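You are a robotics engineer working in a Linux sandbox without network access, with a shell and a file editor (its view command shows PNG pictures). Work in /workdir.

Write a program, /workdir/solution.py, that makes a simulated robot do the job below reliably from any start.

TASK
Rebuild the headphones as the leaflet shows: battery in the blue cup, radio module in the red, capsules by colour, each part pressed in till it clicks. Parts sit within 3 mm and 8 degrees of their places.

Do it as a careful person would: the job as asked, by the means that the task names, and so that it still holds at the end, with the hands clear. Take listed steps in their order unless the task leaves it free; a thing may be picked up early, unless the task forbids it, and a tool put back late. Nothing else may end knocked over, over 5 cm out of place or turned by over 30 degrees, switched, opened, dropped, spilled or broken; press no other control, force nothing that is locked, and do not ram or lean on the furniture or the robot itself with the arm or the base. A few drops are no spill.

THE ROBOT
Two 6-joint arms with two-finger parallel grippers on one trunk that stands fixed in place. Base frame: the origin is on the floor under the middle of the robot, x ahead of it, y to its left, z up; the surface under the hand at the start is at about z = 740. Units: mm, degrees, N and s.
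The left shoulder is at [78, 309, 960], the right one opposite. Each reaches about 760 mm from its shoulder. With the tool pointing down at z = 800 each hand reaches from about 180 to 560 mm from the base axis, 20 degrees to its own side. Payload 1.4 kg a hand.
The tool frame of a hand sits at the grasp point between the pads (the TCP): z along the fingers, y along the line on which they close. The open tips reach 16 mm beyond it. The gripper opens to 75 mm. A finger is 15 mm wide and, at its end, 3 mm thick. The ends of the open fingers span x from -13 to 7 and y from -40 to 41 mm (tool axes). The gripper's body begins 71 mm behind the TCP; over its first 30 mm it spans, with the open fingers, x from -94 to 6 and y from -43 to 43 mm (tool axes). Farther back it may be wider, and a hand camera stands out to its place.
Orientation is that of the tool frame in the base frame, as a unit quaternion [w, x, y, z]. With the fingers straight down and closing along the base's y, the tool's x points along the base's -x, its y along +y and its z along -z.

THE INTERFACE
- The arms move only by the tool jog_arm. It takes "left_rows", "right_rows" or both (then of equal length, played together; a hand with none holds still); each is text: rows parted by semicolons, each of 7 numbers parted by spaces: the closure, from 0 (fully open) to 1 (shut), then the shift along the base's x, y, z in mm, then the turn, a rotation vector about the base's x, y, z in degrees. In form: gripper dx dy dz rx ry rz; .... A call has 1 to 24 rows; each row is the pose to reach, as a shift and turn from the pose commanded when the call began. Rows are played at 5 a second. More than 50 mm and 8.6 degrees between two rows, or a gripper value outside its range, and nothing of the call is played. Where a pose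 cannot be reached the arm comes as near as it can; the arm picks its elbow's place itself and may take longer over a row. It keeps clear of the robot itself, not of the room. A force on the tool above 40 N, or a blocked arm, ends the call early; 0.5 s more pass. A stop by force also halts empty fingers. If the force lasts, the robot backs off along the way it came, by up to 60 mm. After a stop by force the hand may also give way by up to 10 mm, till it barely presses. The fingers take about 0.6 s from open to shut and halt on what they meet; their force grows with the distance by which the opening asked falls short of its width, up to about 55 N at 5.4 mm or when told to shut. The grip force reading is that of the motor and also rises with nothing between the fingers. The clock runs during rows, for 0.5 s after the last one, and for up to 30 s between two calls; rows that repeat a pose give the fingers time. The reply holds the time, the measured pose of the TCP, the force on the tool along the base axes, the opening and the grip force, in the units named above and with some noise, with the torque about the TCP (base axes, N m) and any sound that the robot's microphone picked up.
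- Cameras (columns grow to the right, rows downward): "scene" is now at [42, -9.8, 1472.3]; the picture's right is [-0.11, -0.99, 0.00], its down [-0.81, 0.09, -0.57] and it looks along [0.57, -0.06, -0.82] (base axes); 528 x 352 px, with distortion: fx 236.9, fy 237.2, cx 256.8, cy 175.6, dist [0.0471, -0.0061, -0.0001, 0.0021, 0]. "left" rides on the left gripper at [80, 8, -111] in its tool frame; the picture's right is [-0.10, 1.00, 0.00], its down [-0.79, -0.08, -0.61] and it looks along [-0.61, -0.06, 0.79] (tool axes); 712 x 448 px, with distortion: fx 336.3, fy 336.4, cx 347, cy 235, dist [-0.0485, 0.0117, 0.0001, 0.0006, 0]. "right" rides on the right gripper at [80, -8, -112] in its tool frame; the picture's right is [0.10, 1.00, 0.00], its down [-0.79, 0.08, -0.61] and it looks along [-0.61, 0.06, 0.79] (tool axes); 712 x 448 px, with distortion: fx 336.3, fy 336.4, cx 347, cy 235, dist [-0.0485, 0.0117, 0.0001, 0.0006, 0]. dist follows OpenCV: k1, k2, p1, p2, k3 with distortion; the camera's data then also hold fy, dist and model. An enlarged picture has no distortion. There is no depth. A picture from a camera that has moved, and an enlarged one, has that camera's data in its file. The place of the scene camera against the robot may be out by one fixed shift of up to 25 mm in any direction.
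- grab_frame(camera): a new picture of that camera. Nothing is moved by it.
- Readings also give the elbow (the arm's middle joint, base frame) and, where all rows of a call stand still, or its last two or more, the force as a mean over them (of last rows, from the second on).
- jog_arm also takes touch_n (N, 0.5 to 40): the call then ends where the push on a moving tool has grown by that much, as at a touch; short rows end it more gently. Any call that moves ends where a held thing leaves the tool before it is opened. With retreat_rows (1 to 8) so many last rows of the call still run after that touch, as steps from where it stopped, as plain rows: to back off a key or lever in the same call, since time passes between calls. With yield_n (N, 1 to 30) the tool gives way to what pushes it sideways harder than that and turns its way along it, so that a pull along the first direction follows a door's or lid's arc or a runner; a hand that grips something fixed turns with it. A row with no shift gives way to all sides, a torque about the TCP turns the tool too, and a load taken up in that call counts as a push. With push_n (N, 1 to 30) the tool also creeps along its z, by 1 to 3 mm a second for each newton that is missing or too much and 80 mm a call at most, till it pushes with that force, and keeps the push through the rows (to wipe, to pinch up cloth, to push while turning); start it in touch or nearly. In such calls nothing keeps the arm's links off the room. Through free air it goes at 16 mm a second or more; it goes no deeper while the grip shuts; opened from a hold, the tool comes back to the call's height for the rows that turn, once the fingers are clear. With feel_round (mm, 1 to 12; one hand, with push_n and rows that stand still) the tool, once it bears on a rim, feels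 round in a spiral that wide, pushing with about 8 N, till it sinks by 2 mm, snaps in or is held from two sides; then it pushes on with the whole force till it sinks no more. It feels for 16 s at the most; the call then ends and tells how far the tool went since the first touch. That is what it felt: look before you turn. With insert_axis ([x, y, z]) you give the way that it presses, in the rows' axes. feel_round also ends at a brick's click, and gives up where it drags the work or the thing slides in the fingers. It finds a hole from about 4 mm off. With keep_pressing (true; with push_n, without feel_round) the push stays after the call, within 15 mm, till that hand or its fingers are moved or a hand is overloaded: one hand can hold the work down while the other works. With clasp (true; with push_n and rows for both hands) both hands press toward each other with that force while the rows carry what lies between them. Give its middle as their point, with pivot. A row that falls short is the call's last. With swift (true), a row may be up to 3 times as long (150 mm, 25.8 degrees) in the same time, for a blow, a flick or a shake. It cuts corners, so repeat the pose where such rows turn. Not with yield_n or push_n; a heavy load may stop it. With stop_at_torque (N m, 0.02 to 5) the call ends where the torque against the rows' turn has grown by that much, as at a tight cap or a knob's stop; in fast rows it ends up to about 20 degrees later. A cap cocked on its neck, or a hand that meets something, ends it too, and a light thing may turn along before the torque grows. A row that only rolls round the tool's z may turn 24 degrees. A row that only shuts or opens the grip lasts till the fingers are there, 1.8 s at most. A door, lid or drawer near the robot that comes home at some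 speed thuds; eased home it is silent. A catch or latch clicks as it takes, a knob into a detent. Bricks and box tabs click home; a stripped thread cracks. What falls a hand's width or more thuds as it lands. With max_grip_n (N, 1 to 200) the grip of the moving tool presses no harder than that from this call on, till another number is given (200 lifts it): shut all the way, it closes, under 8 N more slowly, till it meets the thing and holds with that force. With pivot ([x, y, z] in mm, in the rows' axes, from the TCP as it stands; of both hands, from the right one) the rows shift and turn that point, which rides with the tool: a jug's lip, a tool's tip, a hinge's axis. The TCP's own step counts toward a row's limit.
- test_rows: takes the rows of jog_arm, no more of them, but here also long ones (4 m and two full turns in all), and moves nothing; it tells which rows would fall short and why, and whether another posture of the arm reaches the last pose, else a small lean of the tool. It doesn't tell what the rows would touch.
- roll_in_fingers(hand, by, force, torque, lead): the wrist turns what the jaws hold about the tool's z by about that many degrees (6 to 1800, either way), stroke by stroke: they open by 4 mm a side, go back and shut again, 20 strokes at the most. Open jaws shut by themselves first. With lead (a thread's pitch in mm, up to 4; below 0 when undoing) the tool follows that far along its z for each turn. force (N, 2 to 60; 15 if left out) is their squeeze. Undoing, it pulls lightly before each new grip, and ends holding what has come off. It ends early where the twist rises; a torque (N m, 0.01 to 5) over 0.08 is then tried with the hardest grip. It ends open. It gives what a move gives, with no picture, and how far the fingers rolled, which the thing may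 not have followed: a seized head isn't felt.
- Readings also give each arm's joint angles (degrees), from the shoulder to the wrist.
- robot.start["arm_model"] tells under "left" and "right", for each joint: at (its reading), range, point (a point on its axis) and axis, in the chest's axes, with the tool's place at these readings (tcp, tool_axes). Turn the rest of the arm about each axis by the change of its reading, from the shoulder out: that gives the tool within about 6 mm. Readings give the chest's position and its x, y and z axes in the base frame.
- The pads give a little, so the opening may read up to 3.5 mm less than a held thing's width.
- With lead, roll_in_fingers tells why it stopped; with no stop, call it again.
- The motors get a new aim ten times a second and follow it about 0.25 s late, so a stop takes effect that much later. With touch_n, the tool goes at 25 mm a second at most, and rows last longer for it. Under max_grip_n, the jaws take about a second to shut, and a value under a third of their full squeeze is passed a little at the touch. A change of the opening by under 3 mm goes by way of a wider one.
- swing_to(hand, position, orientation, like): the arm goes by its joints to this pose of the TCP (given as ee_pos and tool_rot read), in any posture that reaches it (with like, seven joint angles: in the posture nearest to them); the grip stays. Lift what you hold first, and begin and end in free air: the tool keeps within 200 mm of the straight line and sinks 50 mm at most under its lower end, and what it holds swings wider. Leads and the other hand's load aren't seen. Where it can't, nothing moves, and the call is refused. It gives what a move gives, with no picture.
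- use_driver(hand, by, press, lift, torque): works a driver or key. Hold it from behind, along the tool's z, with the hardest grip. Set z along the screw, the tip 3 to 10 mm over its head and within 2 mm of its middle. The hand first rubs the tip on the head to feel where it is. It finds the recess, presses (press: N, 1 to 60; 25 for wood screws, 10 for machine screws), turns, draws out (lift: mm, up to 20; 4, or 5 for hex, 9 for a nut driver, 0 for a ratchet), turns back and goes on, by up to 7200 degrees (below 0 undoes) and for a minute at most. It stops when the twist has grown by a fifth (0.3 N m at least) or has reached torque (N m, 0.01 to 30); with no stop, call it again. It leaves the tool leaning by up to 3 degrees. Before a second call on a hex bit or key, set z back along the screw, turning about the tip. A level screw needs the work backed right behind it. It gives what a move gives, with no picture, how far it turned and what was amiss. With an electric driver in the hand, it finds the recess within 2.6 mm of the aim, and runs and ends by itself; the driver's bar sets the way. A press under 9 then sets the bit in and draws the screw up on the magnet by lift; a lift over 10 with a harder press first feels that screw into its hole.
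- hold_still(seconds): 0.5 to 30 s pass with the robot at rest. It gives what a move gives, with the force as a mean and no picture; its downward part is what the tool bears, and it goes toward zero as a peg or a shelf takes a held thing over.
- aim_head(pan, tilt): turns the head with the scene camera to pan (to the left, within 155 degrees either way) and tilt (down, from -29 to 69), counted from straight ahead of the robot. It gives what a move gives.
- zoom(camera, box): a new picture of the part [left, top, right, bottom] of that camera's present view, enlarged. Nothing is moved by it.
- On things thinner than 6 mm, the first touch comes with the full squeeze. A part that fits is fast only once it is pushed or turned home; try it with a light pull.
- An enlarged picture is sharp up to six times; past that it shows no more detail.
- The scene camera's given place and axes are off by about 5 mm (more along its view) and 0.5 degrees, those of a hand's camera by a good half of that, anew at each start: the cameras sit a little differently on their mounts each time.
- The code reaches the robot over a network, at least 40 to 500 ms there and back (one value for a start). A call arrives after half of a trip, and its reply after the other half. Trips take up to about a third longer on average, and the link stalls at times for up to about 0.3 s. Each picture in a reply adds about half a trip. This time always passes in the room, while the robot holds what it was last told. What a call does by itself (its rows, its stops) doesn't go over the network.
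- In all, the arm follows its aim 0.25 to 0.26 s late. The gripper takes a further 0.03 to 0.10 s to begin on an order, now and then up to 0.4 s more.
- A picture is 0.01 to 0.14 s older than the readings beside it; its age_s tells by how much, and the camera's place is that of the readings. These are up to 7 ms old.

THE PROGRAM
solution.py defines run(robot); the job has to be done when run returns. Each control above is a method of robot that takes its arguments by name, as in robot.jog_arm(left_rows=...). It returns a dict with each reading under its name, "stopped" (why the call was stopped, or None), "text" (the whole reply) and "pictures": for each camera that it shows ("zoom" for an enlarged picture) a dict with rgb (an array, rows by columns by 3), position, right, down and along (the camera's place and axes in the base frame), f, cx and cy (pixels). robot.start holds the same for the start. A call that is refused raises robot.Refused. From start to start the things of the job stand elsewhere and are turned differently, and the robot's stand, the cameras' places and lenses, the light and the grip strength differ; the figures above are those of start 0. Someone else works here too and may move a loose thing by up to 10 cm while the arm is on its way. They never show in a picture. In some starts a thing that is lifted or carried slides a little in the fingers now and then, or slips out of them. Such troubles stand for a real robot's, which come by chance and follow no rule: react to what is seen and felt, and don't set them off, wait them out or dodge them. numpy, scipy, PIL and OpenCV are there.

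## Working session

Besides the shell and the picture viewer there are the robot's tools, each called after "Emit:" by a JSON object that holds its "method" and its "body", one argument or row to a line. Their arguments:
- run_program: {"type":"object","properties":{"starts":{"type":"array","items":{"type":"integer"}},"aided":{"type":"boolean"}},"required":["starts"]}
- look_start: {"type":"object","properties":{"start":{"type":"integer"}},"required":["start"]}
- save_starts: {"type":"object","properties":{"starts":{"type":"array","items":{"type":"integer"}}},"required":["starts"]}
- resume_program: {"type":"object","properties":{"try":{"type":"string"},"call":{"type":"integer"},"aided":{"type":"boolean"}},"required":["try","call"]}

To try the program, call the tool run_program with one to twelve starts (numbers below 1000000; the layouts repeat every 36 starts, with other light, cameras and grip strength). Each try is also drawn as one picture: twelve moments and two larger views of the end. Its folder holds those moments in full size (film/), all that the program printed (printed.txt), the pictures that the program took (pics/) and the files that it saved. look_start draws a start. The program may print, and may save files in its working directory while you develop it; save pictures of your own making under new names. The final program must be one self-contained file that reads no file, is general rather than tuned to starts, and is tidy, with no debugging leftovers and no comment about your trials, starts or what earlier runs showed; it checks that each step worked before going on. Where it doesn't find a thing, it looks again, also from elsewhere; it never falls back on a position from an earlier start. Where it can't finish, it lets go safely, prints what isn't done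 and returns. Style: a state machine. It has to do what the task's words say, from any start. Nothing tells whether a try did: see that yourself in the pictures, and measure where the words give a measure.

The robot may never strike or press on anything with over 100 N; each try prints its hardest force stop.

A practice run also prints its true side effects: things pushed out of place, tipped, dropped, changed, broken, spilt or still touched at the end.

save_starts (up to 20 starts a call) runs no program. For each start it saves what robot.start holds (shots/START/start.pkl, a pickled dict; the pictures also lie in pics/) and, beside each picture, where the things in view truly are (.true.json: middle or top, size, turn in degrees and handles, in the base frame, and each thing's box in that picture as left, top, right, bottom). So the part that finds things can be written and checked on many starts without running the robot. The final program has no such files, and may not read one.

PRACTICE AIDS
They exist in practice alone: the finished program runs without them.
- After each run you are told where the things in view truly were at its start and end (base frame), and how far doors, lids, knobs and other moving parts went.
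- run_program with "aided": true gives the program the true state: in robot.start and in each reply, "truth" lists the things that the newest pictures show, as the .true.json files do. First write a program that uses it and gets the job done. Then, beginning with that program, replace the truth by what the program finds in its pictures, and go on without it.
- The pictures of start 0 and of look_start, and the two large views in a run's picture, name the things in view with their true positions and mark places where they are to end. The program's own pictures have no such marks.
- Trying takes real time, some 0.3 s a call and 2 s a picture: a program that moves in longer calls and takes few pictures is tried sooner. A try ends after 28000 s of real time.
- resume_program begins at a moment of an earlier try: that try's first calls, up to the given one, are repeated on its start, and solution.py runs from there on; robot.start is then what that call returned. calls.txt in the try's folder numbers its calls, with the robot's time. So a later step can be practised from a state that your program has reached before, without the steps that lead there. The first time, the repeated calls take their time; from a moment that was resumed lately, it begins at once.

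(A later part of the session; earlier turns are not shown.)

```bash
cd /workdir; cat src/d_arm.py src/e_things.py
```

```text
# ---------------------------------------------------------------------------- the robot

SIDES = {"left": 1, "right": -1}
UPPER_ARM, FOREARM, FOREARM_BEND, WRIST_LINK = 264.0, 252.2, 13.77, 74.0
WRIST = np.array([-44.0, 0.0, -166.3])
FULL_OPENING, TIP = 75.0, 16.0
TRAVEL_HEIGHT = TABLE + 115
MOST_ROWS = 24


def shoulder(side):
    return np.array([60.0, 300.0 * SIDES[side], 960.0])


def tool_pose(position, yaw, pitch=0.0, roll=0.0):
    """Fingers down and closing across the direction yaw, their tips swung that way by pitch."""
    return pose(position, (0, 0, yaw)) @ pose(turn=(0, -pitch, 0)) @ pose(turn=(roll, 0, 0)) @ pose(turn=(0, 180, 0))


class Posture:
    """The angles and axes of the six joints that put the tool at a pose, or at each of a stack."""

    def __init__(self, side, tool):
        base, wrist, along = shoulder(side), apply(tool, WRIST), tool[..., :3, 2]
        outward = unit((wrist - base) * (1, 1, 0))
        across = np.cross(UP, outward)

        def heading(angle):
            return np.sin(angle)[..., None] * outward + np.cos(angle)[..., None] * UP

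        pitch = np.arctan2(dot(along, outward), -along[..., 2])
        ahead = heading(np.pi / 2 - pitch)
        root, knuckle = base + 20 * outward, wrist + WRIST_LINK * heading(-pitch)
        self.span = norm(knuckle - root)
        span = np.clip(self.span, 50, UPPER_ARM + FOREARM - 0.5)
        lift = (np.arctan2(dot(knuckle - root, outward), knuckle[..., 2] - root[..., 2])
                - np.arccos((UPPER_ARM ** 2 + span ** 2 - FOREARM ** 2) / (2 * UPPER_ARM * span)))
        bend = (np.arccos((span ** 2 - UPPER_ARM ** 2 - FOREARM ** 2) / (2 * UPPER_ARM * FOREARM))
                + np.radians(FOREARM_BEND))
        self.angles = np.degrees([np.arctan2(outward[..., 1], outward[..., 0]), lift, bend,
                                  np.pi - pitch - lift - bend, np.arcsin(dot(along, across)),
                                  np.arctan2(-dot(tool[..., :3, 1], ahead), -dot(tool[..., :3, 0], ahead))])
        self.points = [base, root, root + UPPER_ARM * heading(lift), knuckle, wrist, wrist]
        self.axes = [UP, across, across, across, -ahead, along]

    def motions(self, point):
        """The step of the tool at the point for one degree of each joint."""
        return np.vstack([np.radians(np.cross(self.axes, point - np.array(self.points))).T, np.transpose(self.axes)])

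    def strain(self):
        """0 for an easy posture, growing towards the joints' limits, and infinite past them."""
        bend, wrist, roll = self.angles[2], self.angles[3], abs(self.angles[5])
        near = [(self.span - 470) / 38, (bend - 135) / 27, (wrist - 70) / 15, (roll - 60) / 51]
        worst = np.clip(np.max(near, 0), 0, None)
        return np.where(worst < 1, 2 * worst ** 2, np.inf)


def finger_bodies(opening):
    """Convex pieces that contain the fingers and the gripper's body, in the tool's frame."""
    levels = ((TIP, -7, 3), (-10, -24, 7), (-40, -44, 19), (-71, -75, 36))
    rings = [np.array([(x, opening / 2 + y, z) for x in (back, 7) for y in (0, thickness)])
             for z, back, thickness in levels]
    fingers = [np.vstack(pair) * (1, sign, 1) for pair in zip(rings, rings[1:]) for sign in (1, -1)]
    return fingers + [np.array([(x, y, z) for x in (-94, 6) for y in (-60, 60) for z in (-68, -80)])]


FINGERS = Shape([line(np.multiply(start, (1, sign, 1)), np.multiply(end, (1, sign, 1)),
                      np.multiply(outward, (1, sign, 1)), "dark", count)
                 for sign in (1, -1) for start, end, outward, count in (
                     ((6, 40.32, 13), (6, 43.36, -4), (0, 1, 0), 16),
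                     ((6, 44.54, -12), (6, 53.69, -34), (0, 1, 0), 16),
                     ((-10.66, 37.5, 8), (-34.84, 37.5, -28), (-1, 0, 1), 24),
                     ((4.59, 38.2, 15.5), (4.59, 39.4, 15.5), (1, 0, 1), 4))])


class Belief:
    """One Kalman filter for the errors of the arms and cameras and for the places of the things."""

    def __init__(self):
        self.mean, self.covariance = np.zeros(0), np.zeros((0, 0))

    def add(self, spreads):
        slots = len(self.mean) + np.arange(len(spreads))
        self.mean = np.pad(self.mean, (0, len(slots)))
        self.covariance = np.pad(self.covariance, (0, len(slots)))
        self.loosen(slots, spreads)
        return slots

    def loosen(self, slots, spreads, keep=1.0):
        self.mean[slots] *= keep
        self.covariance[slots] *= keep
        self.covariance[:, slots] *= keep
        self.covariance[slots, slots] += np.square(spreads)

    def spread(self, slots, gradient):
        return gradient @ self.covariance[np.ix_(slots, slots)] @ gradient.T

    def update(self, slots, gradient, information, pull):
        """Takes in a measurement of gradient @ errors[slots], given in information form."""
        shared = self.covariance[:, slots] @ gradient.T
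        gain = shared @ np.linalg.inv(np.eye(6) + information @ self.spread(slots, gradient))
        self.mean += gain @ pull
        self.covariance -= gain @ information @ shared.T
        self.covariance = (self.covariance + self.covariance.T) / 2


class Link:
    """The robot, with a count of the catches that its microphone heard take, less those that gave."""

    def __init__(self, robot):
        self.robot, self.start, self.clicks = robot, robot.start, 0

    def call(self, control, **arguments):
        reply = getattr(self.robot, control)(**arguments)
        for sound in re.findall(r"snap|click|pop", reply["text"].partition("heard:")[2]):
            self.clicks += -1 if sound == "pop" else 1
        return reply

    def picture(self, camera):
        return self.call("grab_frame", camera=camera)["pictures"][camera]

    def enlarged(self, camera, low, high):
        return self.call("zoom", camera=camera, box=np.round([*low, *high]).tolist())["pictures"]["zoom"]


class Head:
    """The scene camera."""

    def __init__(self, link, belief):
        self.link, self.belief = link, belief
        self.slots = belief.add([14] * 3 + [0.6] * 3)
        self.read = np.eye(4)

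    def camera(self):
        """Its true pose, and how that depends on its errors."""
        return nudged(self.read, self.belief.mean[self.slots]), np.eye(6)

    def shoot(self):
        """The whole view, and enlarged pieces of the table in front of the robot."""
        picture = self.link.picture("scene")
        self.read, balance = camera_pose(picture), white_balance(picture["rgb"])
        views = [View(picture, balance)]
        corners = [(x, y, TABLE) for x in (200, 820) for y in (-380, 380)]
        pixels = np.clip(views[0].project(apply(inverse(self.read), corners)), 0, views[0].size - 1)
        low, high = pixels.min(0), pixels.max(0)
        for tile in np.ndindex(2, 2):
            start = low + (high - low) * tile * 0.48
            views.append(View(self.link.enlarged("scene", start, start + (high - low) * 0.52), balance))
        return Shot(views)


class Arm:
    """An arm with its hand and camera. Poses handed to it are true ones, not readings.

    Its errors, six of each: base, joint zeros, sag under the hand's weight, backlash, tool,
    a jitter of the joints that is new with every move, and a rest that changes from place to place.
    """
    SAG = np.array([0, 0.03, 0, 0.32, 0.4, 0])
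    BACKLASH = np.array([0.18, 0, 0, 0, 0, 0])
    SPREADS = np.array([[10, 6, 5, 0.5, 0.8, 0.1], [0.7, 1.0, 1.0, 2.8, 2.0, 2.5], [0, 0.03, 0.05, 0.15, 0.15, 0],
                        [0.08, 0.02, 0.02, 0.03, 0.08, 0.1], [1.5, 1.5, 1.5, 0.3, 0.3, 0.3],
                        [0.07, 0.02, 0.02, 0.03, 0.03, 0.05], [0.4, 0.4, 0.4, 0.12, 0.12, 0.12]])

    def __init__(self, link, side, belief):
        self.link, self.side, self.belief = link, side, belief
        self.slots = belief.add(self.SPREADS.ravel())
        self.closure, self.slack = 0.0, np.zeros(6)
        self.read = self.aim = self.pose_in(link.start)
        self.opening = link.start[side + "_opening"]
        self.given_mount = self.mount = inverse(self.read) @ camera_pose(link.start["pictures"][side])
        self.parked = False

    def pose_in(self, reply):
        quaternion = np.roll(reply[self.side + "_tool_rot"], -1)
        return pose(reply[self.side + "_ee_pos"], Rotation.from_quat(quaternion).as_rotvec(degrees=True))

    def note(self, reply):
        """Takes in the readings of a reply."""
        read, self.opening = self.pose_in(reply), reply[self.side + "_opening"]
        step = gap(self.read, read)
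        swing = Posture(self.side, read).angles - Posture(self.side, self.read).angles
        self.slack = np.clip(self.slack - swing / self.BACKLASH[0], -1, 1)
        for row, way in ((-2, 3), (-1, 250)):
            keep = np.exp(-(norm(step[:3]) + 4 * norm(step[3:])) / way)
            self.belief.loosen(self.slots.reshape(-1, 6)[row], self.SPREADS[row] * np.sqrt(1 - keep ** 2), keep)
        self.read = read

    def truly(self, read):
        """The true pose of the tool at this reading, and how it depends on the arm's errors."""
        base, zeros, sags, lashes, tool_error, jitter, rest = self.belief.mean[self.slots].reshape(-1, 6)
        posture = Posture(self.side, read)
        load = -posture.motions(apply(read, (0, 0, -100)))[2]
        turns = zeros + (self.SAG + sags) * load + (self.BACKLASH + lashes) * self.slack + jitter
        joints = [(shoulder(self.side), base)] + [
            (point, (0, 0, 0, *(axis * turn))) for point, axis, turn in zip(posture.points, posture.axes, turns)]
        tool = read @ pose(tool_error[:3], tool_error[3:])
        for point, step in reversed(joints):
            tool = pose(point + step[:3], step[3:]) @ pose(-point) @ tool
        motions = posture.motions(read[:3, 3])
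        return nudged(tool, rest), np.hstack([carried(read[:3, 3] - shoulder(self.side)), motions, motions * load,
                                              motions * self.slack, in_axes(tool).T, motions, np.eye(6)])

    @property
    def tool(self):
        return self.truly(self.read)[0]

    def reading_for(self, target):
        read = target
        for _ in range(3):
            read = nudged(read, gap(self.truly(read)[0], target))
        return read

    def camera(self):
        tool, gradient = self.truly(self.read)
        return tool @ self.mount, carried(tool[:3, :3] @ self.mount[:3, 3]) @ gradient

    def shoot(self, detail=None):
        """The whole view, and an enlarged piece around the point detail."""
        self.note(self.link.call("hold_still", seconds=0.5))
        picture = self.link.picture(self.side)
        balance = white_balance(picture["rgb"])
        views = [View(picture, balance)]
        if detail is not None:
            half = views[0].size / 6
            middle = np.clip(views[0].project(apply(inverse(self.camera()[0]), detail)), half, views[0].size - half - 1)
            views.append(View(self.link.enlarged(self.side, middle - half, middle + half), balance))
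        return Shot(views, [apply(inverse(self.mount), body) for body in finger_bodies(self.opening)])

    def measure_mount(self, shot):
        """Finds how the camera sits on the hand from the outline of the open fingers."""
        bare, given = Shot(shot.views), inverse(self.given_mount)
        spread = np.diag([3.0] * 3 + [0.3] * 3) ** 2
        fit = max((bare.fit(FINGERS, bare.slide(FINGERS, given @ pose((0, 0, z)), 9)[1], given, spread)
                   for z in (-6, -2, 2, 6)), key=lambda fit: fit.count)
        if fit.share > 0.6:
            self.mount = inverse(fit.pose)
        return fit.share > 0.6

    def play(self, aims, pace=(35, 7.5)):
        """Plays aims (in the readings' terms) at so many mm and degrees a row. False if it falls short."""
        rows = []
        for start, end in zip([self.aim] + aims, aims):
            step = gap(start, end)
            count = int(max(norm(step[:3]) / pace[0], norm(step[3:]) / pace[1])) + 1
            rows += [nudged(start, step * (i + 1) / count) for i in range(count)]
        rows, later = rows[:MOST_ROWS], rows[MOST_ROWS:]
        text = ";".join(" ".join(f"{x:.3f}" for x in (self.closure, *gap(self.aim, row))) for row in rows)
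        reply = self.link.call("jog_arm", **{self.side + "_rows": text})
        self.note(reply)
        self.parked = False
        short = "out of reach" in reply["text"]
        self.aim = self.read if reply["stopped"] or short else rows[-1]
        miss = gap(self.aim, rows[-1])
        if reply["stopped"] or norm(miss[:3]) > 30 or norm(miss[3:]) > 10:
            return False
        return self.play(later, pace) if later else not short

    @property
    def lag(self):
        """How far the tool stands above its aim. The soft joints press in proportion to it."""
        return self.read[2, 3] - self.aim[2, 3]

    def set_opening(self, opening):
        self.closure = float(np.clip(1 - opening / FULL_OPENING, 0, 1))
        self.play([self.aim] * 3)

    def shift(self, step, pace=2.5):
        """Moves the aim by a small step."""
        return self.play([nudged(self.aim, np.asarray(step, float))], (pace, pace / 3))

    def go(self, target, pace=8):
        """Moves in a straight line."""
        return self.play([self.reading_for(target)], (pace, pace / 3))

    def stir(self, radius):
        """Circles round the aim in a narrowing spiral, which also frees the joints from their friction."""
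        turns = np.linspace(radius, 0, 18) * np.exp(1j * np.arange(18))
        return self.play([pose((turn.real, turn.imag, 0)) @ self.aim for turn in turns])

    def settle(self, target, aside=2.0, above=2.5):
        """Moves to a near target, and puts right what the soft joints fall short by. Returns the rest."""
        for gain in (1.0, 0.7, 0.7, 0.7):
            rest = gap(self.tool, target)
            off_level = abs(rest[2]) > above
            if norm(rest[:2]) < aside and norm(rest[3:]) < 1 and not off_level:
                break
            if not self.shift(gain * rest * (1, 1, off_level, 1, 1, 1), 4):
                break
        return gap(self.tool, target)

    def route(self, start, end, height):
        """Poses from over start to over end, swung round the shoulder with the TCP at least so high."""
        base = shoulder(self.side)

        def polar(tool):
            offset = tool[:3, 3] - base
            bearing = np.degrees(np.arctan2(offset[1], offset[0]))
            yaw, pitch, roll = Rotation.from_matrix(tool[:3, :3] * (-1, 1, -1)).as_euler("ZYX", degrees=True)
            return np.array([bearing, norm(offset[:2]), max(tool[2, 3], height), wrapped(yaw - bearing), -pitch, roll])

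        first, last = polar(start), polar(end)
        count = int(max(norm(end[:3, 3] - start[:3, 3]) / 28, abs(last - first)[[0, 3, 4, 5]].sum() / 7)) + 2
        poses, farthest = [], max(502, Posture(self.side, end).span)
        for bearing, radius, z, turn, pitch, roll in np.linspace(first, last, count):
            outward = np.array([np.cos(np.radians(bearing)), np.sin(np.radians(bearing)), 0])
< truncated lines 308-323 >
...n = [nudged(target, gap(target, route[-1]) * share) for share in (0.5, 0.2, 0.05, 0)]
        arrived = self.play([nudged(self.aim, gap(self.aim, route[0]) / 3)] + route + down)
        self.aim = self.read
        return arrived

    def park(self):
        sign = SIDES[self.side]
        if not self.parked:
            self.parked = self.travel(tool_pose((250, 520 * sign, 940), 45 * sign), TABLE + 170)


# ---------------------------------------------------------------------------- things

@dataclass
class Grip:
    """Where the fingers meet a thing, in its frame: their tips go no lower than z."""
    x: float
    y: float
    z: float
    yaw: float
    width: float
    cost: float = 0.0

    def tool(self, pitch):
        rise = 5 * (np.cos(np.radians(pitch)) + np.sin(np.radians(abs(pitch))))
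        return tool_pose((self.x, self.y, self.z + rise), self.yaw, pitch) @ pose((0, 0, 5 - TIP))


@dataclass(eq=False)
class Kind:
    """What is known of a sort of thing.

    marks: ring-shaped patches to spot it by, as (colour, height, inner radius, outer radius,
        radius at which the surroundings begin, x)
    period: the turn after which it looks the same, 0 if it is round
    posts: (x, y, radius, top) of upright cylinders that contain it
    entry: how far it goes in from the first touch of its seat
    holes: (x, radius, lowest z) of hollows that a finger can hook into
    """
    name: str
    shape: Shape
    marks: list
    period: float
    posts: list
    grips: list
    entry: float = 0.0
    holes: list = field(default_factory=list)

    @property
    def height(self):
        return max(post[3] for post in self.posts)

    def hull(self):
        return np.vstack([lathe((radius, 0), (radius, top)) + (x, y, 0) for x, y, radius, top in self.posts])

    def turns(self):
        """The turns about its own z that change nothing."""
        return np.array([pose(turn=(0, 0, yaw)) for yaw in np.arange(0, 360, self.period or 20)])


def module_kind(name, colour, height):
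    return Kind(name, Shape(bodies=[(block(33.9, 22, height, 1.6), colour)]), [(colour, 9, 0, 16, 24, 0)], 180,
                [(x, 0, 14, 13) for x in (-8, 8)], [Grip(0, 0, 3, 0, 22), Grip(0, 0, 5.8, 90, 34, 1.5)], 5)


def capsule_kind(colour):
    shape = Shape([circle(15.5, 17, "not " + colour, 40)], [(lathe((20.8, 8.3), (20.8, 16.3), (20.1, 17)), colour)],
                  [(0, 0, 0, 19.5, 8.2, 16.4)])
    return Kind(colour + " capsule", shape, [(colour, 14, 15, 22, 26, 0)], 0, [(0, 0, 21, 17)],
                [Grip(0, 0, 10, 0, 41)], 8.2)


BATTERY = module_kind("battery", "yellow", 13.3)
RADIO = module_kind("radio module", "green", 10.9)
CAPSULES = {colour: capsule_kind(colour) for colour in ("blue", "red")}
RING = Kind("baffle ring",
            Shape([circle(37, 13.8, "light", 64), circle(29.8, 13.8, "dark")],
                  tubes=[(0, 0, 16.5, 24.2, 13.5, 15.8)]),
            [("light", 13.5, 30, 37, 40, 0)], 0, [(0, 0, 42, 16)],
            [Grip(0, y, 7.5, 0, 27.5) for y in (-28.3, 28.3)], 4, [(0, 16, 5)])
PAD = Kind("ear pad",
           Shape([circle(26.4, 0, "light")], [(lathe((46, 3.9), (46, 19.1), (42.9, 24.2), (38, 26)), "dark")],
                 [(0, 0, 27.5, 45, 4, 19), (0, 0, 29, 40, 0, 24.5)]),
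           [("dark", 13, 0, 45, 53, 0)], 0, [(0, 0, 46, 26)],
           [Grip(0, y, 13, 0, 20.2) for y in (-35.8, 35.8)], 2.3, [(0, 27, 10)])
SLOT = 5.7
CUSHION = Kind("cushion", Shape(bodies=[(block(72, 23, 27.1, 4.5), "brown")]), [("brown", 14, 0, 14, 41, 0)], 360,
               [(x, 0, 15, 27) for x in (-26, -9, 9, 26)], [Grip(0, 0, 9, yaw, 22.8) for yaw in (0, 180)], 24)

CUP_X = {"blue": -63.0, "red": 63.0}
BAND = np.array([(63.5, 66), (69.8, 80.6), (74.4, 93), (75.2, 105.5), (72.8, 118), (68.9, 130.6), (61, 142),
                 (48.8, 149.6), (41, 150), (34, 150), (0, 150)])
BAND_TOP = 22.0


@dataclass(eq=False)
class Step:
    """A part and its place in the frame."""
    kind: Kind
    cup: str
    z: float

    @property
    def seat(self):
        return pose((CUP_X[self.cup], 0, self.z) if self.cup else (0, BAND[-1, 1] - SLOT, self.z))


STAGES = [[Step(BATTERY, "blue", 4), Step(RADIO, "red", 4)],
          [Step(RING, cup, 22) for cup in CUP_X],
          [Step(CAPSULES[cup], cup, 29.6) for cup in CUP_X],
          [Step(PAD, cup, 35.5) for cup in CUP_X],
          [Step(CUSHION, "", 2)]]


def frame_kind(done):
    """The frame with the parts of these steps in it."""
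    kind = Kind("frame", Shape(), [], 360, [], [])
    for sign in (1, -1):
        path = np.column_stack([BAND * (sign, 1), np.full(len(BAND), BAND_TOP)])
        for start, end in zip(path, path[1:]):
            side = unit(np.cross(end - start, UP))
            kind.shape.edges += [line(start + 1.5 * way, end + 1.5 * way, way, "light", int(norm(end - start) / 4))
                                 for way in (side, -side)]
            kind.posts += [(*point[:2], 8, 26) for point in (start, (start + end) / 2)]
        kind.posts.append((63 * sign, 54, 14, 22))
        kind.grips += [Grip(75 * sign, 104, 9, yaw, 3) for yaw in (90, -90)]
    for cup, x in CUP_X.items():
        shape = Shape([circle(42, 17.1, cup, 40, UP), circle(42, 9.2, cup, 40, -UP)], tubes=[(0, 0, 37.9, 42, 0, 26)])
        stack = [step for step in done if step.cup == cup and step.kind.period == 0]
        if stack:
            top, z = stack[-1].kind, stack[-1].z
            for step in stack:
                shape += step.kind.shape.moved(0, 0, step.z)
        else:
            top, z = Kind("cup", shape, [("light", 26, 37, 43, 46, 0)], 0, [(0, 0, 42, 26)],
                          [Grip(0, y, 15, 0, 4) for y in (-40, 40)], holes=[(0, 37, 19)]), 0
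            shape += Shape([circle(42, 26, "light"), circle(38, 26, "dark"), circle(37.4, 4, cup)])
        kind.shape += shape.moved(x, 0, 0)
        kind.marks += [(colour, height + z, *radii, x) for colour, height, *radii, _ in top.marks]
        kind.posts += [(x, 0, radius, height + step.z) for step in stack for _, _, radius, height in step.kind.posts]
        kind.posts.append((x, 0, 42, 26))
        kind.holes += [(x, radius, floor + z) for _, radius, floor in top.holes]
        for grip in top.grips:
            for turn in top.turns():
                spot = apply(turn, (grip.x, grip.y, 0)) + (x, 0, 0)
                if abs(spot[0] - x) > 28 or spot[1] < 20:
                    kind.grips.append(Grip(*spot[:2], grip.z + z, yaw_of(turn), grip.width, 4.0 if stack else 0.0))
    return kind


class Thing:
    """A thing in the room. Its pose is an anchor and a correction that the filter keeps.

    sighting: its pose in the camera, by the latest picture of it alone
    """

    def __init__(self, kind, belief):
        self.kind, self.belief = kind, belief
        self.slots = belief.add(np.zeros(6))
        self.anchor, self.sighting = flat(500, 0), None
        self.found = self.seen_before = self.oriented = False

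    @property
    def pose(self):
        return nudged(self.anchor, self.belief.mean[self.slots])

    def put(self, placed, spreads):
        self.anchor, self.found, self.seen_before = placed, True, True
        self.belief.loosen(self.slots, spreads, keep=0)

    def posts(self, placed=None):
        """Its posts in the room, here or at each of a stack of poses."""
        posts = np.array(self.kind.posts, float)
        tops = apply(self.pose if placed is None else placed, posts[:, [0, 1, 3]])
        return np.insert(tops, 2, posts[:, 2], axis=-1)


def level(placed):
    return flat(*placed[:2, 3], yaw_of(placed))


ON_TABLE = np.array([40, 40, 0.05, 0.05, 0.05, 40])
ON_SEAT = np.array([2.0, 2.0, 1.5, 2.0, 2.0, 2.0])
BUMPED = np.array([8.0, 8.0, 0, 0, 0, 4.0])
ASTRAY = np.array([4.0, 4.0, 4.0, 1.5, 1.5, 1.5])
MODEL_ERROR = np.diag([0.15] * 3 + [0.15] * 3) ** 2


class World:
    """The things of the job, and the ways of finding them in pictures."""

    def __init__(self, belief):
        self.belief = belief
        self.done = []
        self.frame = Thing(frame_kind([]), belief)
        self.parts = [Thing(step.kind, belief) for stage in STAGES for step in stage]
        self.random = np.random.default_rng(0)
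        self.ground = np.zeros((0, 2))

    def things(self):
        return [thing for thing in [self.frame] + self.parts if thing.found]

    def obstacles(self, *but):
        return np.vstack([thing.posts() for thing in self.things() if thing not in but] + [np.zeros((0, 4))])

    def mark_ground(self):
        """Whatever lies between the things as they stand now is table."""
        rims = [apply(thing.pose, thing.kind.hull())[:, :2] for thing in self.things()]
        self.ground = hull_of(np.vstack(rims + [self.ground]))

    def join(self, step, part):
        self.done.append(step)
        self.parts.remove(part)
        self.frame.kind = frame_kind(self.done)

    def part_from(self, step):
        """Takes a step back: its part lies loose on its seat."""
        self.done.remove(step)
        self.frame.kind = frame_kind(self.done)
        self.parts.append(Thing(step.kind, self.belief))
        self.parts[-1].put(self.frame.pose @ step.seat, ON_SEAT)

    def expect(self, eye, thing):
        """The thing's pose in the camera, and which errors it depends on in what way."""
        camera, gradient = eye.camera()
        placed = thing.pose
        gradient = in_axes(placed) @ np.hstack([-carried(placed[:3, 3] - camera[:3, 3]) @ gradient, np.eye(6)])
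        return inverse(camera) @ placed, np.concatenate([eye.slots, thing.slots]), gradient

    def surprise(self, eye, thing, fit):
        """The squared distance of the fit from what was expected, in standard deviations."""
        expected, slots, gradient = self.expect(eye, thing)
        miss = twist(inverse(expected) @ fit.pose)
        spread = self.belief.spread(slots, gradient) + MODEL_ERROR
        return miss @ np.linalg.solve(np.eye(6) + fit.information @ spread, fit.information @ miss)

    def learn(self, eye, thing, fit):
        expected, slots, gradient = self.expect(eye, thing)
        pull = fit.information @ twist(inverse(expected) @ fit.pose) + fit.pull
        damping = np.linalg.inv(np.eye(6) + fit.information @ MODEL_ERROR)
        self.belief.update(slots, gradient, damping @ fit.information, damping @ pull)
        thing.sighting = fit.pose

    def confirm(self, eye, shot, thing, share=0.55):
        """Looks for the thing where it is expected, and learns from it if it is there."""
        expected, slots, gradient = self.expect(eye, thing)
        spread = self.belief.spread(slots, gradient) + 4 * MODEL_ERROR
        if not thing.kind.period:
            spread[5], spread[:, 5], spread[5, 5] = 0, 0, 0.01
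        doubt = np.sqrt(np.diag(spread))
        starts = [expected]
        if doubt[2] > 2 or (doubt[5] > 1.5 and thing.kind.period):
            starts += [expected @ pose(step[:3], step[3:])
                       for step in self.random.multivariate_normal(np.zeros(6), spread, 12) * (0, 0, 1, 1, 1, 1)]
        fit = shot.best_fit(thing.kind.shape, starts, np.clip(3 * max(doubt[:2]), 3, 45), expected, spread)
        if not fit.good(share) or self.surprise(eye, thing, fit) > 30:
            return False
        self.learn(eye, thing, fit)
        return True

    def search(self, eye, shot, thing, middle, reach):
        """Looks for the thing anywhere on the table within reach of middle."""
        kind, (camera, gradient) = thing.kind, eye.camera()
        others = [other.pose[:2, 3] for other in self.things() if other is not thing and other is not self.frame]
        if self.frame.found and thing is not self.frame:
            others += [apply(self.frame.pose, (x, 0, 0))[:2] for x in CUP_X.values()]
        old = yaw_of(thing.pose)
        yaws = old + np.arange(-kind.period / 2, kind.period / 2, 4 if thing is self.frame else 12) if kind.period else [old]
        drift = self.belief.spread(eye.slots, carried(thing.pose[:3, 3] - camera[:3, 3]) @ gradient)
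        spread = np.diag(np.diag(drift) + ON_TABLE ** 2) + 4 * MODEL_ERROR
        starts = []
        for *mark, x in kind.marks:
            spots = [spot for spot in shot.spots(camera, mark, middle, reach)
                     if all(norm(spot - other) > 25 for other in others)]
            starts += [inverse(camera) @ flat(*spot, yaw) @ pose((-x, 0, 0))
                       for spot in spots[:3 if thing is self.frame else 10] for yaw in yaws]
        if not starts:
            return False
        fit = shot.best_fit(kind.shape, starts, 7.5 if thing is self.frame else 16.5, None, spread)
        if fit.good(0.55):
            thing.put(level(camera @ fit.pose), ON_TABLE)
            thing.oriented = False
            self.learn(eye, thing, fit)
        return fit.good(0.55)

    def look(self, eye, shot, thing):
        """Finds the thing where it was, a little off there, or anywhere near."""
        thing.found = self.confirm(eye, shot, thing)
        if not thing.found:
            covariance = self.belief.covariance.copy()
            self.belief.loosen(eye.slots[-6:], ASTRAY)
            self.belief.loosen(thing.slots, BUMPED)
            thing.found = self.confirm(eye, shot, thing, 0.65)
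            if not thing.found:
                self.belief.covariance = covariance
                thing.found = self.search(eye, shot, thing, thing.pose[:2, 3], 130)
        return thing.found

    def glance(self, eye, shot, *but):
        """Learns from the other things that happen to be in view."""
        for thing in self.things():
            if thing not in but and shot.shows(self.expect(eye, thing)[0]):
                self.confirm(eye, shot, thing, 0.7)

    def survey(self, eye, shot):
        """Finds every thing anew."""
        things = [self.frame] + self.parts
        for thing in things:
            thing.found = thing.seen_before and self.confirm(eye, shot, thing)
        for thing in things:
            if not thing.found and thing.seen_before:
                self.search(eye, shot, thing, thing.pose[:2, 3], 140)
        for thing in things:
            if not thing.found:
                self.search(eye, shot, thing, self.frame.pose[:2, 3], 430)

    def orient(self, eye, shot, cushion):
        """Tells the cushion's sides apart by the dark slot in the end that faces the camera."""
        placed, view = self.expect(eye, cushion)[0], shot.views[-1]
        end = 36 * np.sign(inverse(placed)[0, 3])
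        patch = np.array(list(product([end], (SLOT - 0.8, SLOT, SLOT + 0.8), range(6, 17, 2))))
        sides = view.project(apply(placed, np.array([patch, patch * (1, -1, 1)]).reshape(-1, 3))).reshape(2, -1, 2)
        light = view.sample(np.array(["light", "light"]), sides).mean(1)
        cushion.oriented = abs(light[0] - light[1]) > 0.04
        if light[0] > light[1]:
            cushion.anchor = cushion.anchor @ pose(turn=(0, 0, 180))
```

```bash
cd /workdir; sed -n 300,331p src/d_arm.py; cat src/f_plan.py
```

```text
            yaw, pitch, roll = Rotation.from_matrix(tool[:3, :3] * (-1, 1, -1)).as_euler("ZYX", degrees=True)
            return np.array([bearing, norm(offset[:2]), max(tool[2, 3], height), wrapped(yaw - bearing), -pitch, roll])

        first, last = polar(start), polar(end)
        count = int(max(norm(end[:3, 3] - start[:3, 3]) / 28, abs(last - first)[[0, 3, 4, 5]].sum() / 7)) + 2
        poses, farthest = [], max(502, Posture(self.side, end).span)
        for bearing, radius, z, turn, pitch, roll in np.linspace(first, last, count):
            outward = np.array([np.cos(np.radians(bearing)), np.sin(np.radians(bearing)), 0])
            tool = tool_pose(base * (1, 1, 0) + radius * outward + z * UP, bearing + turn, pitch, roll)
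            for _ in range(70):
                posture = Posture(self.side, tool)
                cramped = posture.angles[3] > 85
                if posture.span < farthest and not cramped:
                    break
                tool = pose(-3 * (UP if cramped and tool[2, 3] > height + 3 else outward)) @ tool
            poses.append(tool)
        return poses

    def travel(self, target, height=TRAVEL_HEIGHT):
        """Rises to the height, swings over the target and comes down to it."""
        target = self.reading_for(target)
        height += self.read[2, 3] - self.tool[2, 3]
        route = self.route(self.aim, target, height)
        down = [nudged(target, gap(target, route[-1]) * share) for share in (0.5, 0.2, 0.05, 0)]
        arrived = self.play([nudged(self.aim, gap(self.aim, route[0]) / 3)] + route + down)
        self.aim = self.read
        return arrived

    def park(self):
        sign = SIDES[self.side]
        if not self.parked:
            self.parked = self.travel(tool_pose((250, 520 * sign, 940), 45 * sign), TABLE + 170)


# ---------------------------------------------------------------------------- planning

PITCHES = (-24, -12, 0, 10, 19, 26, 32)
PLAY = 18.0
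HOVER = 45.0
HAND_CAMERA = [(x, y, z) for x, z in ((72, -96), (98, -116)) for y in (-20, 20)] + [(40, 0, -105)]
HAND_BODY = np.array([(x, y, -74) for x in (-92, -45, 4) for y in (-50, 0, 50)] + HAND_CAMERA, float)
HAND_ENVELOPE = np.array([(x, y, -45) for x in (-92, 4) for y in (-70, 70)] + HAND_CAMERA, float)
TRUNK_FRONT, TRUNK_TOP = 146.0, 862.0
DETOUR = 14.0


def room(points, posts):
    """The least distance of a set of points from the posts, for each set of a stack."""
    if not len(posts):
        return np.full(points.shape[:-2], 99.0)
    aside = norm(points[..., None, :2] - posts[:, :2]) - posts[:, 2]
    return np.maximum(aside, points[..., None, 2] - posts[:, 3]).min((-1, -2))


def spacing(posts, others):
    """The least gap, seen from above, between posts (or each set of a stack) and other posts."""
    if not len(others):
        return np.full(posts.shape[:-2], 99.0)
    return (norm(posts[..., None, :2] - others[:, :2]) - posts[..., None, 2] - others[:, 2]).min((-1, -2))


def reach_costs(side, tools):
    """How hard each tool pose is to reach, infinite where the joints or the trunk forbid it."""
    envelope = apply(tools, HAND_ENVELOPE)
    clearance = np.maximum(envelope[..., 0] - TRUNK_FRONT, envelope[..., 2] - TRUNK_TOP).min(-1)
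    return Posture(side, tools).strain() + np.where(clearance > 0, np.clip(6 - clearance / 5, 0, None), np.inf)


def hand_costs(side, tools, opening=None, loose=None, posts=None):
    """How awkward each tool pose is. The fingers keep off the loose posts, the rest off all posts."""
    costs = np.maximum(reach_costs(side, tools), Posture(side, raised(tools, HOVER)).strain())
    if posts is not None:
        able = np.isfinite(costs)
        body = apply(tools[able], HAND_BODY)
        fingers = apply(tools[able], np.vstack(finger_bodies(opening)[:4]))
        least = np.min([room(fingers, loose) + 7, room(body, posts), body[..., 2].min(-1) - TABLE - 12], 0)
        costs[able] += np.where(least > 6, (np.clip(20 - least, 0, None) / 6) ** 2, np.inf)
    return costs


class Holds:
    """All the ways of holding a kind of thing: tools[turn, hold], in the thing's frame."""

    def __init__(self, kind):
        ways = list(product(kind.grips, PITCHES))
        self.grips, self.turns = [grip for grip, _ in ways], kind.turns()
        self.tools = self.turns[:, None] @ np.array([grip.tool(pitch) for grip, pitch in ways])
        self.own = np.array([grip.cost + (pitch / 17) ** 2 + 3 * (pitch < 0) for grip, pitch in ways])
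        self.opening = max(grip.width for grip in self.grips) + PLAY

    def costs(self, places, loose=None, posts=None):
        """costs[..., side, turn, hold] at a place or at each of a stack."""
        tools = places[..., None, None, :, :] @ self.tools
        return np.stack([hand_costs(side, tools, self.opening, loose, posts) for side in SIDES], -3)

    def transfer(self, sources, goals):
        """The least cost of a transfer, from the costs at both ends. Detours count in steps of DETOUR."""
        goals = goals.min(-2)
        direct = (sources.min(-2) + goals + self.own).min((-1, -2))
        return np.where(np.isfinite(direct), np.minimum(direct, DETOUR - 4),
                        np.where(np.isfinite(goals.min((-1, -2))), DETOUR, 2 * DETOUR))


@dataclass
class Move:
    """One hand's handling of a thing.

    hold: the tool's pose in the thing's frame
    goal: where the thing goes; in the frame's frame if it is the seat of a step
    """
    side: str
    thing: Thing
    width: float
    hold: np.ndarray
    goal: np.ndarray = None
    step: Step = None

    @property
    def opening(self):
        """How wide the fingers go round the thing. They stay shut where they only hook into it."""
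        return self.width + PLAY if self.width else 0.0


def between(start, end, count=8):
    """Poses of a thing on its way over the table."""
    return np.array([nudged(start, gap(start, end) * share) for share in np.linspace(0, 1, count)])


class Planner:
    def __init__(self, world):
        self.world = world
        self.failures = {side: [] for side in SIDES}

    def forget_failures(self):
        for failures in self.failures.values():
            failures.clear()

    def penalties(self, side, tools):
        """Tool poses like one that has failed cost more, and are barred after a second failure."""
        count = np.zeros(tools.shape[:-2])
        for failed in self.failures[side]:
            alike = (tools[..., :3, :3] * failed[:3, :3]).sum((-1, -2)) > 1 + 2 * np.cos(np.radians(25))
            count += alike & (norm(tools[..., :3, 3] - failed[:3, 3]) < 25)
        return np.where(count < 2, 4 * count, np.inf)

    def costs_at(self, holds, thing, place):
        """The costs of the holds with the thing at this place, given what stands around."""
        loose = self.world.obstacles(thing)
        posts = np.vstack([loose, thing.posts(place)])
        if place[2, 3] > TABLE + 1:
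            loose = loose[norm(loose[:, :2] - place[:2, 3]) > 56]
        return holds.costs(place, loose, posts) + [self.penalties(side, place @ holds.tools) for side in SIDES]

    def transfer(self, thing, goal, step=None):
        """The best way of taking a part to a goal with one grip, or None."""
        holds = Holds(thing.kind)
        place = self.world.frame.pose @ goal if step else goal
        source, target = self.costs_at(holds, thing, thing.pose), self.costs_at(holds, thing, place)
        total = source.min(1) + target.min(1) + holds.own
        side, hold = np.unravel_index(total.argmin(), total.shape)
        if np.isfinite(total[side, hold]):
            first, last = source[side, :, hold].argmin(), target[side, :, hold].argmin()
            return Move(list(SIDES)[side], thing, holds.grips[hold].width, holds.tools[first, hold],
                        goal @ holds.turns[last] @ inverse(holds.turns[first]), step)

    def outlook(self, steps, frames):
        """For each pose of the frame, the cost of each step and the part that suits the first."""
        costs, chosen = [], []
        for kind in dict.fromkeys(step.kind for step in steps):
            holds, own = Holds(kind), [step for step in steps if step.kind is kind]
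            parts = [part for part in self.world.parts if part.kind is kind and part.found]
            seats = [holds.costs(frames @ step.seat) for step in own]
            table = np.array([[holds.transfer(holds.costs(part.pose), seat) for seat in seats] for part in parts])
            if len(parts) == 0:
                costs += [np.zeros(len(frames))] * len(own)
            elif len(parts) == len(own) == 2:
                crossed = table[0, 1] + table[1, 0] < table[0, 0] + table[1, 1]
                costs += [np.where(crossed, table[1 - i, i], table[i, i]) for i in range(2)]
                chosen.append(parts[int(crossed[0])])
            else:
                costs += list(table[0])
                chosen.append(parts[0])
        return np.array(costs), chosen[0]

    def free_places(self, thing, places, margin):
        """Those of the places where the thing stands on known ground, clear of the others."""
        posts = thing.posts(places)
        grounded = (depth_in(self.world.ground, posts[..., :2]) - posts[..., 2]).min(-1) > -5
        return places[grounded & (spacing(posts, self.world.obstacles(thing)) > margin)]

    def spare_places(self, part):
        """Places on the table for a part, and how crowded each is."""
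        world = self.world
        low, high = world.ground.min(0), world.ground.max(0)
        places = np.array([flat(*spot) for spot in world.random.uniform((*low, -180), (*high, 180), (600, 3))])
        places = self.free_places(part, places, 25)
        return places, np.clip(70 - spacing(part.posts(places), world.obstacles(part)), 0, None) / 15

    def lay_aside(self, move):
        """A move that sets the held part down, where it came from if that was on the table."""
        goal = level(move.thing.pose)
        places, crowding = self.spare_places(move.thing)
        if len(places) and spacing(move.thing.posts(goal), self.world.obstacles(move.thing)) < 5:
            costs = hand_costs(move.side, places @ move.hold) + crowding + norm(places[:, :3, 3] - goal[:3, 3]) / 100
            goal = places[costs.argmin()]
        return Move(move.side, move.thing, move.width, move.hold, goal)

    def relay(self, part, step):
        """A transfer of the part to a place from which it can be taken to its seat, or None."""
        world, holds = self.world, Holds(part.kind)
        places, crowding = self.spare_places(part)
        if len(places):
            there = holds.costs(places)
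            legs = np.array([holds.transfer(self.costs_at(holds, part, part.pose), there),
                             holds.transfer(self.costs_at(holds, part, world.frame.pose @ step.seat), there)])
            total = np.where(legs.max(0) < DETOUR, legs.sum(0) + crowding, np.inf)
            for best in np.argsort(total)[:8]:
                move = np.isfinite(total[best]) and self.transfer(part, places[best])
                if move:
                    return move

    def shift_frame(self, steps):
        """A move of the frame that helps the first of the steps and most of the others, or None."""
        world, frame = self.world, self.world.frame
        start, middle = frame.pose, pose((0, 56, 0))
        shifts = world.random.uniform((-260, -200, 0, 0, 0, -130), (60, 200, 0, 0, 0, 130), (6000, 6))
        shifts *= world.random.uniform(0.2, 1, (6000, 1))
        places = np.array([nudged(start @ middle, shift) @ inverse(middle) for shift in shifts])
        places = np.array([start, *self.free_places(frame, places, 12)[:900]])
        paths = np.array([between(start @ middle, place @ middle) @ inverse(middle) for place in places])
        paths = paths[spacing(frame.posts(paths[:, 1:]), world.obstacles(frame)).min(1) > 5][:400]
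        costs = self.outlook(steps, np.array([start, *paths[:, -1]]))[0]
        helps = costs[0, 1:] <= costs[0, 0] - 4 if costs[0, 0] > DETOUR else costs[0, 1:] < DETOUR
        scores = np.where(helps, 2 * costs[0, 1:] + 0.5 * costs[1:, 1:].sum(0), np.inf)
        holds, options = Holds(frame.kind), []
        source = self.costs_at(holds, frame, start)
        for index in np.argsort(scores)[:60]:
            if np.isfinite(scores[index]):
                path = paths[index]
                total = (source + holds.costs(path).max(0) + self.costs_at(holds, frame, path[-1]) + holds.own)[:, 0]
                side, hold = np.unravel_index(total.argmin(), total.shape)
                effort = norm(gap(start, path[-1])[:3]) / 150 + total.min() / 2
                options.append((scores[index] + effort, Move(list(SIDES)[side], frame, holds.grips[hold].width,
                                                             holds.tools[0, hold], path[-1])))
        score, move = min(options, key=lambda option: option[0], default=(np.inf, None))
        return move if np.isfinite(score) else None

    def pull(self, thing):
        """A way of hooking the shut fingers into a thing that is too far to grip, and drawing it in."""
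        world, options = self.world, []
        others, holds = world.obstacles(thing), Holds(thing.kind)
        for (x, radius, floor), side in product(thing.kind.holes, SIDES):
            hole = apply(thing.pose, (x, 0, floor))
            outward = unit((hole - shoulder(side)) * (1, 1, 0))
            bearing = np.degrees(np.arctan2(outward[1], outward[0]))
            ways = list(product((20, 30, 38, 45, 50, 55), (0, 45, -45, 90, -90)))
            tools = np.array([pose(hole + (27 - radius) * outward + 3 * UP, (0, 0, bearing)) @ pose(turn=(0, -lean, 0))
                              @ tool_pose((0, 0, TIP), spin) for lean, spin in ways])
            for veer, length in product((0, 25, -25, 50, -50), (50, 80, 110, 140)):
                shift = pose(-length * apply(pose(turn=(0, 0, veer)), outward))
                path = between(thing.pose, shift @ thing.pose)
                costs = sum(hand_costs(side, where @ tools, 0, others, others) for where in (np.eye(4), shift))
                costs += self.penalties(side, tools) + [(lean / 20) ** 2 for lean, _ in ways]
                costs += abs(veer) / 25 + length / 100
                then = min((holds.costs(path[-1]) + holds.own).min(), 20)
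                crowding = np.clip(20 - spacing(thing.posts(path[2:]), others).min(), 0, None) / 2
                options.append((costs.min() + 2 * then + crowding,
                                Move(side, thing, 0, inverse(thing.pose) @ tools[costs.argmin()], path[-1])))
        score, move = min(options, key=lambda option: option[0], default=(np.inf, None))
        return move if np.isfinite(score) else None

    def can_grip(self, thing):
        return np.isfinite(self.costs_at(Holds(thing.kind), thing, thing.pose).min())

    def next_move(self, steps):
        """The next move towards the first of the steps: the step itself if it can be done."""
        step, frame = steps[0], self.world.frame
        costs, part = self.outlook(steps, frame.pose[None])
        if not self.can_grip(part):
            return self.pull(part)
        move = self.transfer(part, step.seat, step)
        if not move and (costs[1:-1] < DETOUR).all():
            move = self.relay(part, step)
        return move or self.shift_frame(steps) or self.relay(part, step) or self.pull(frame)
```

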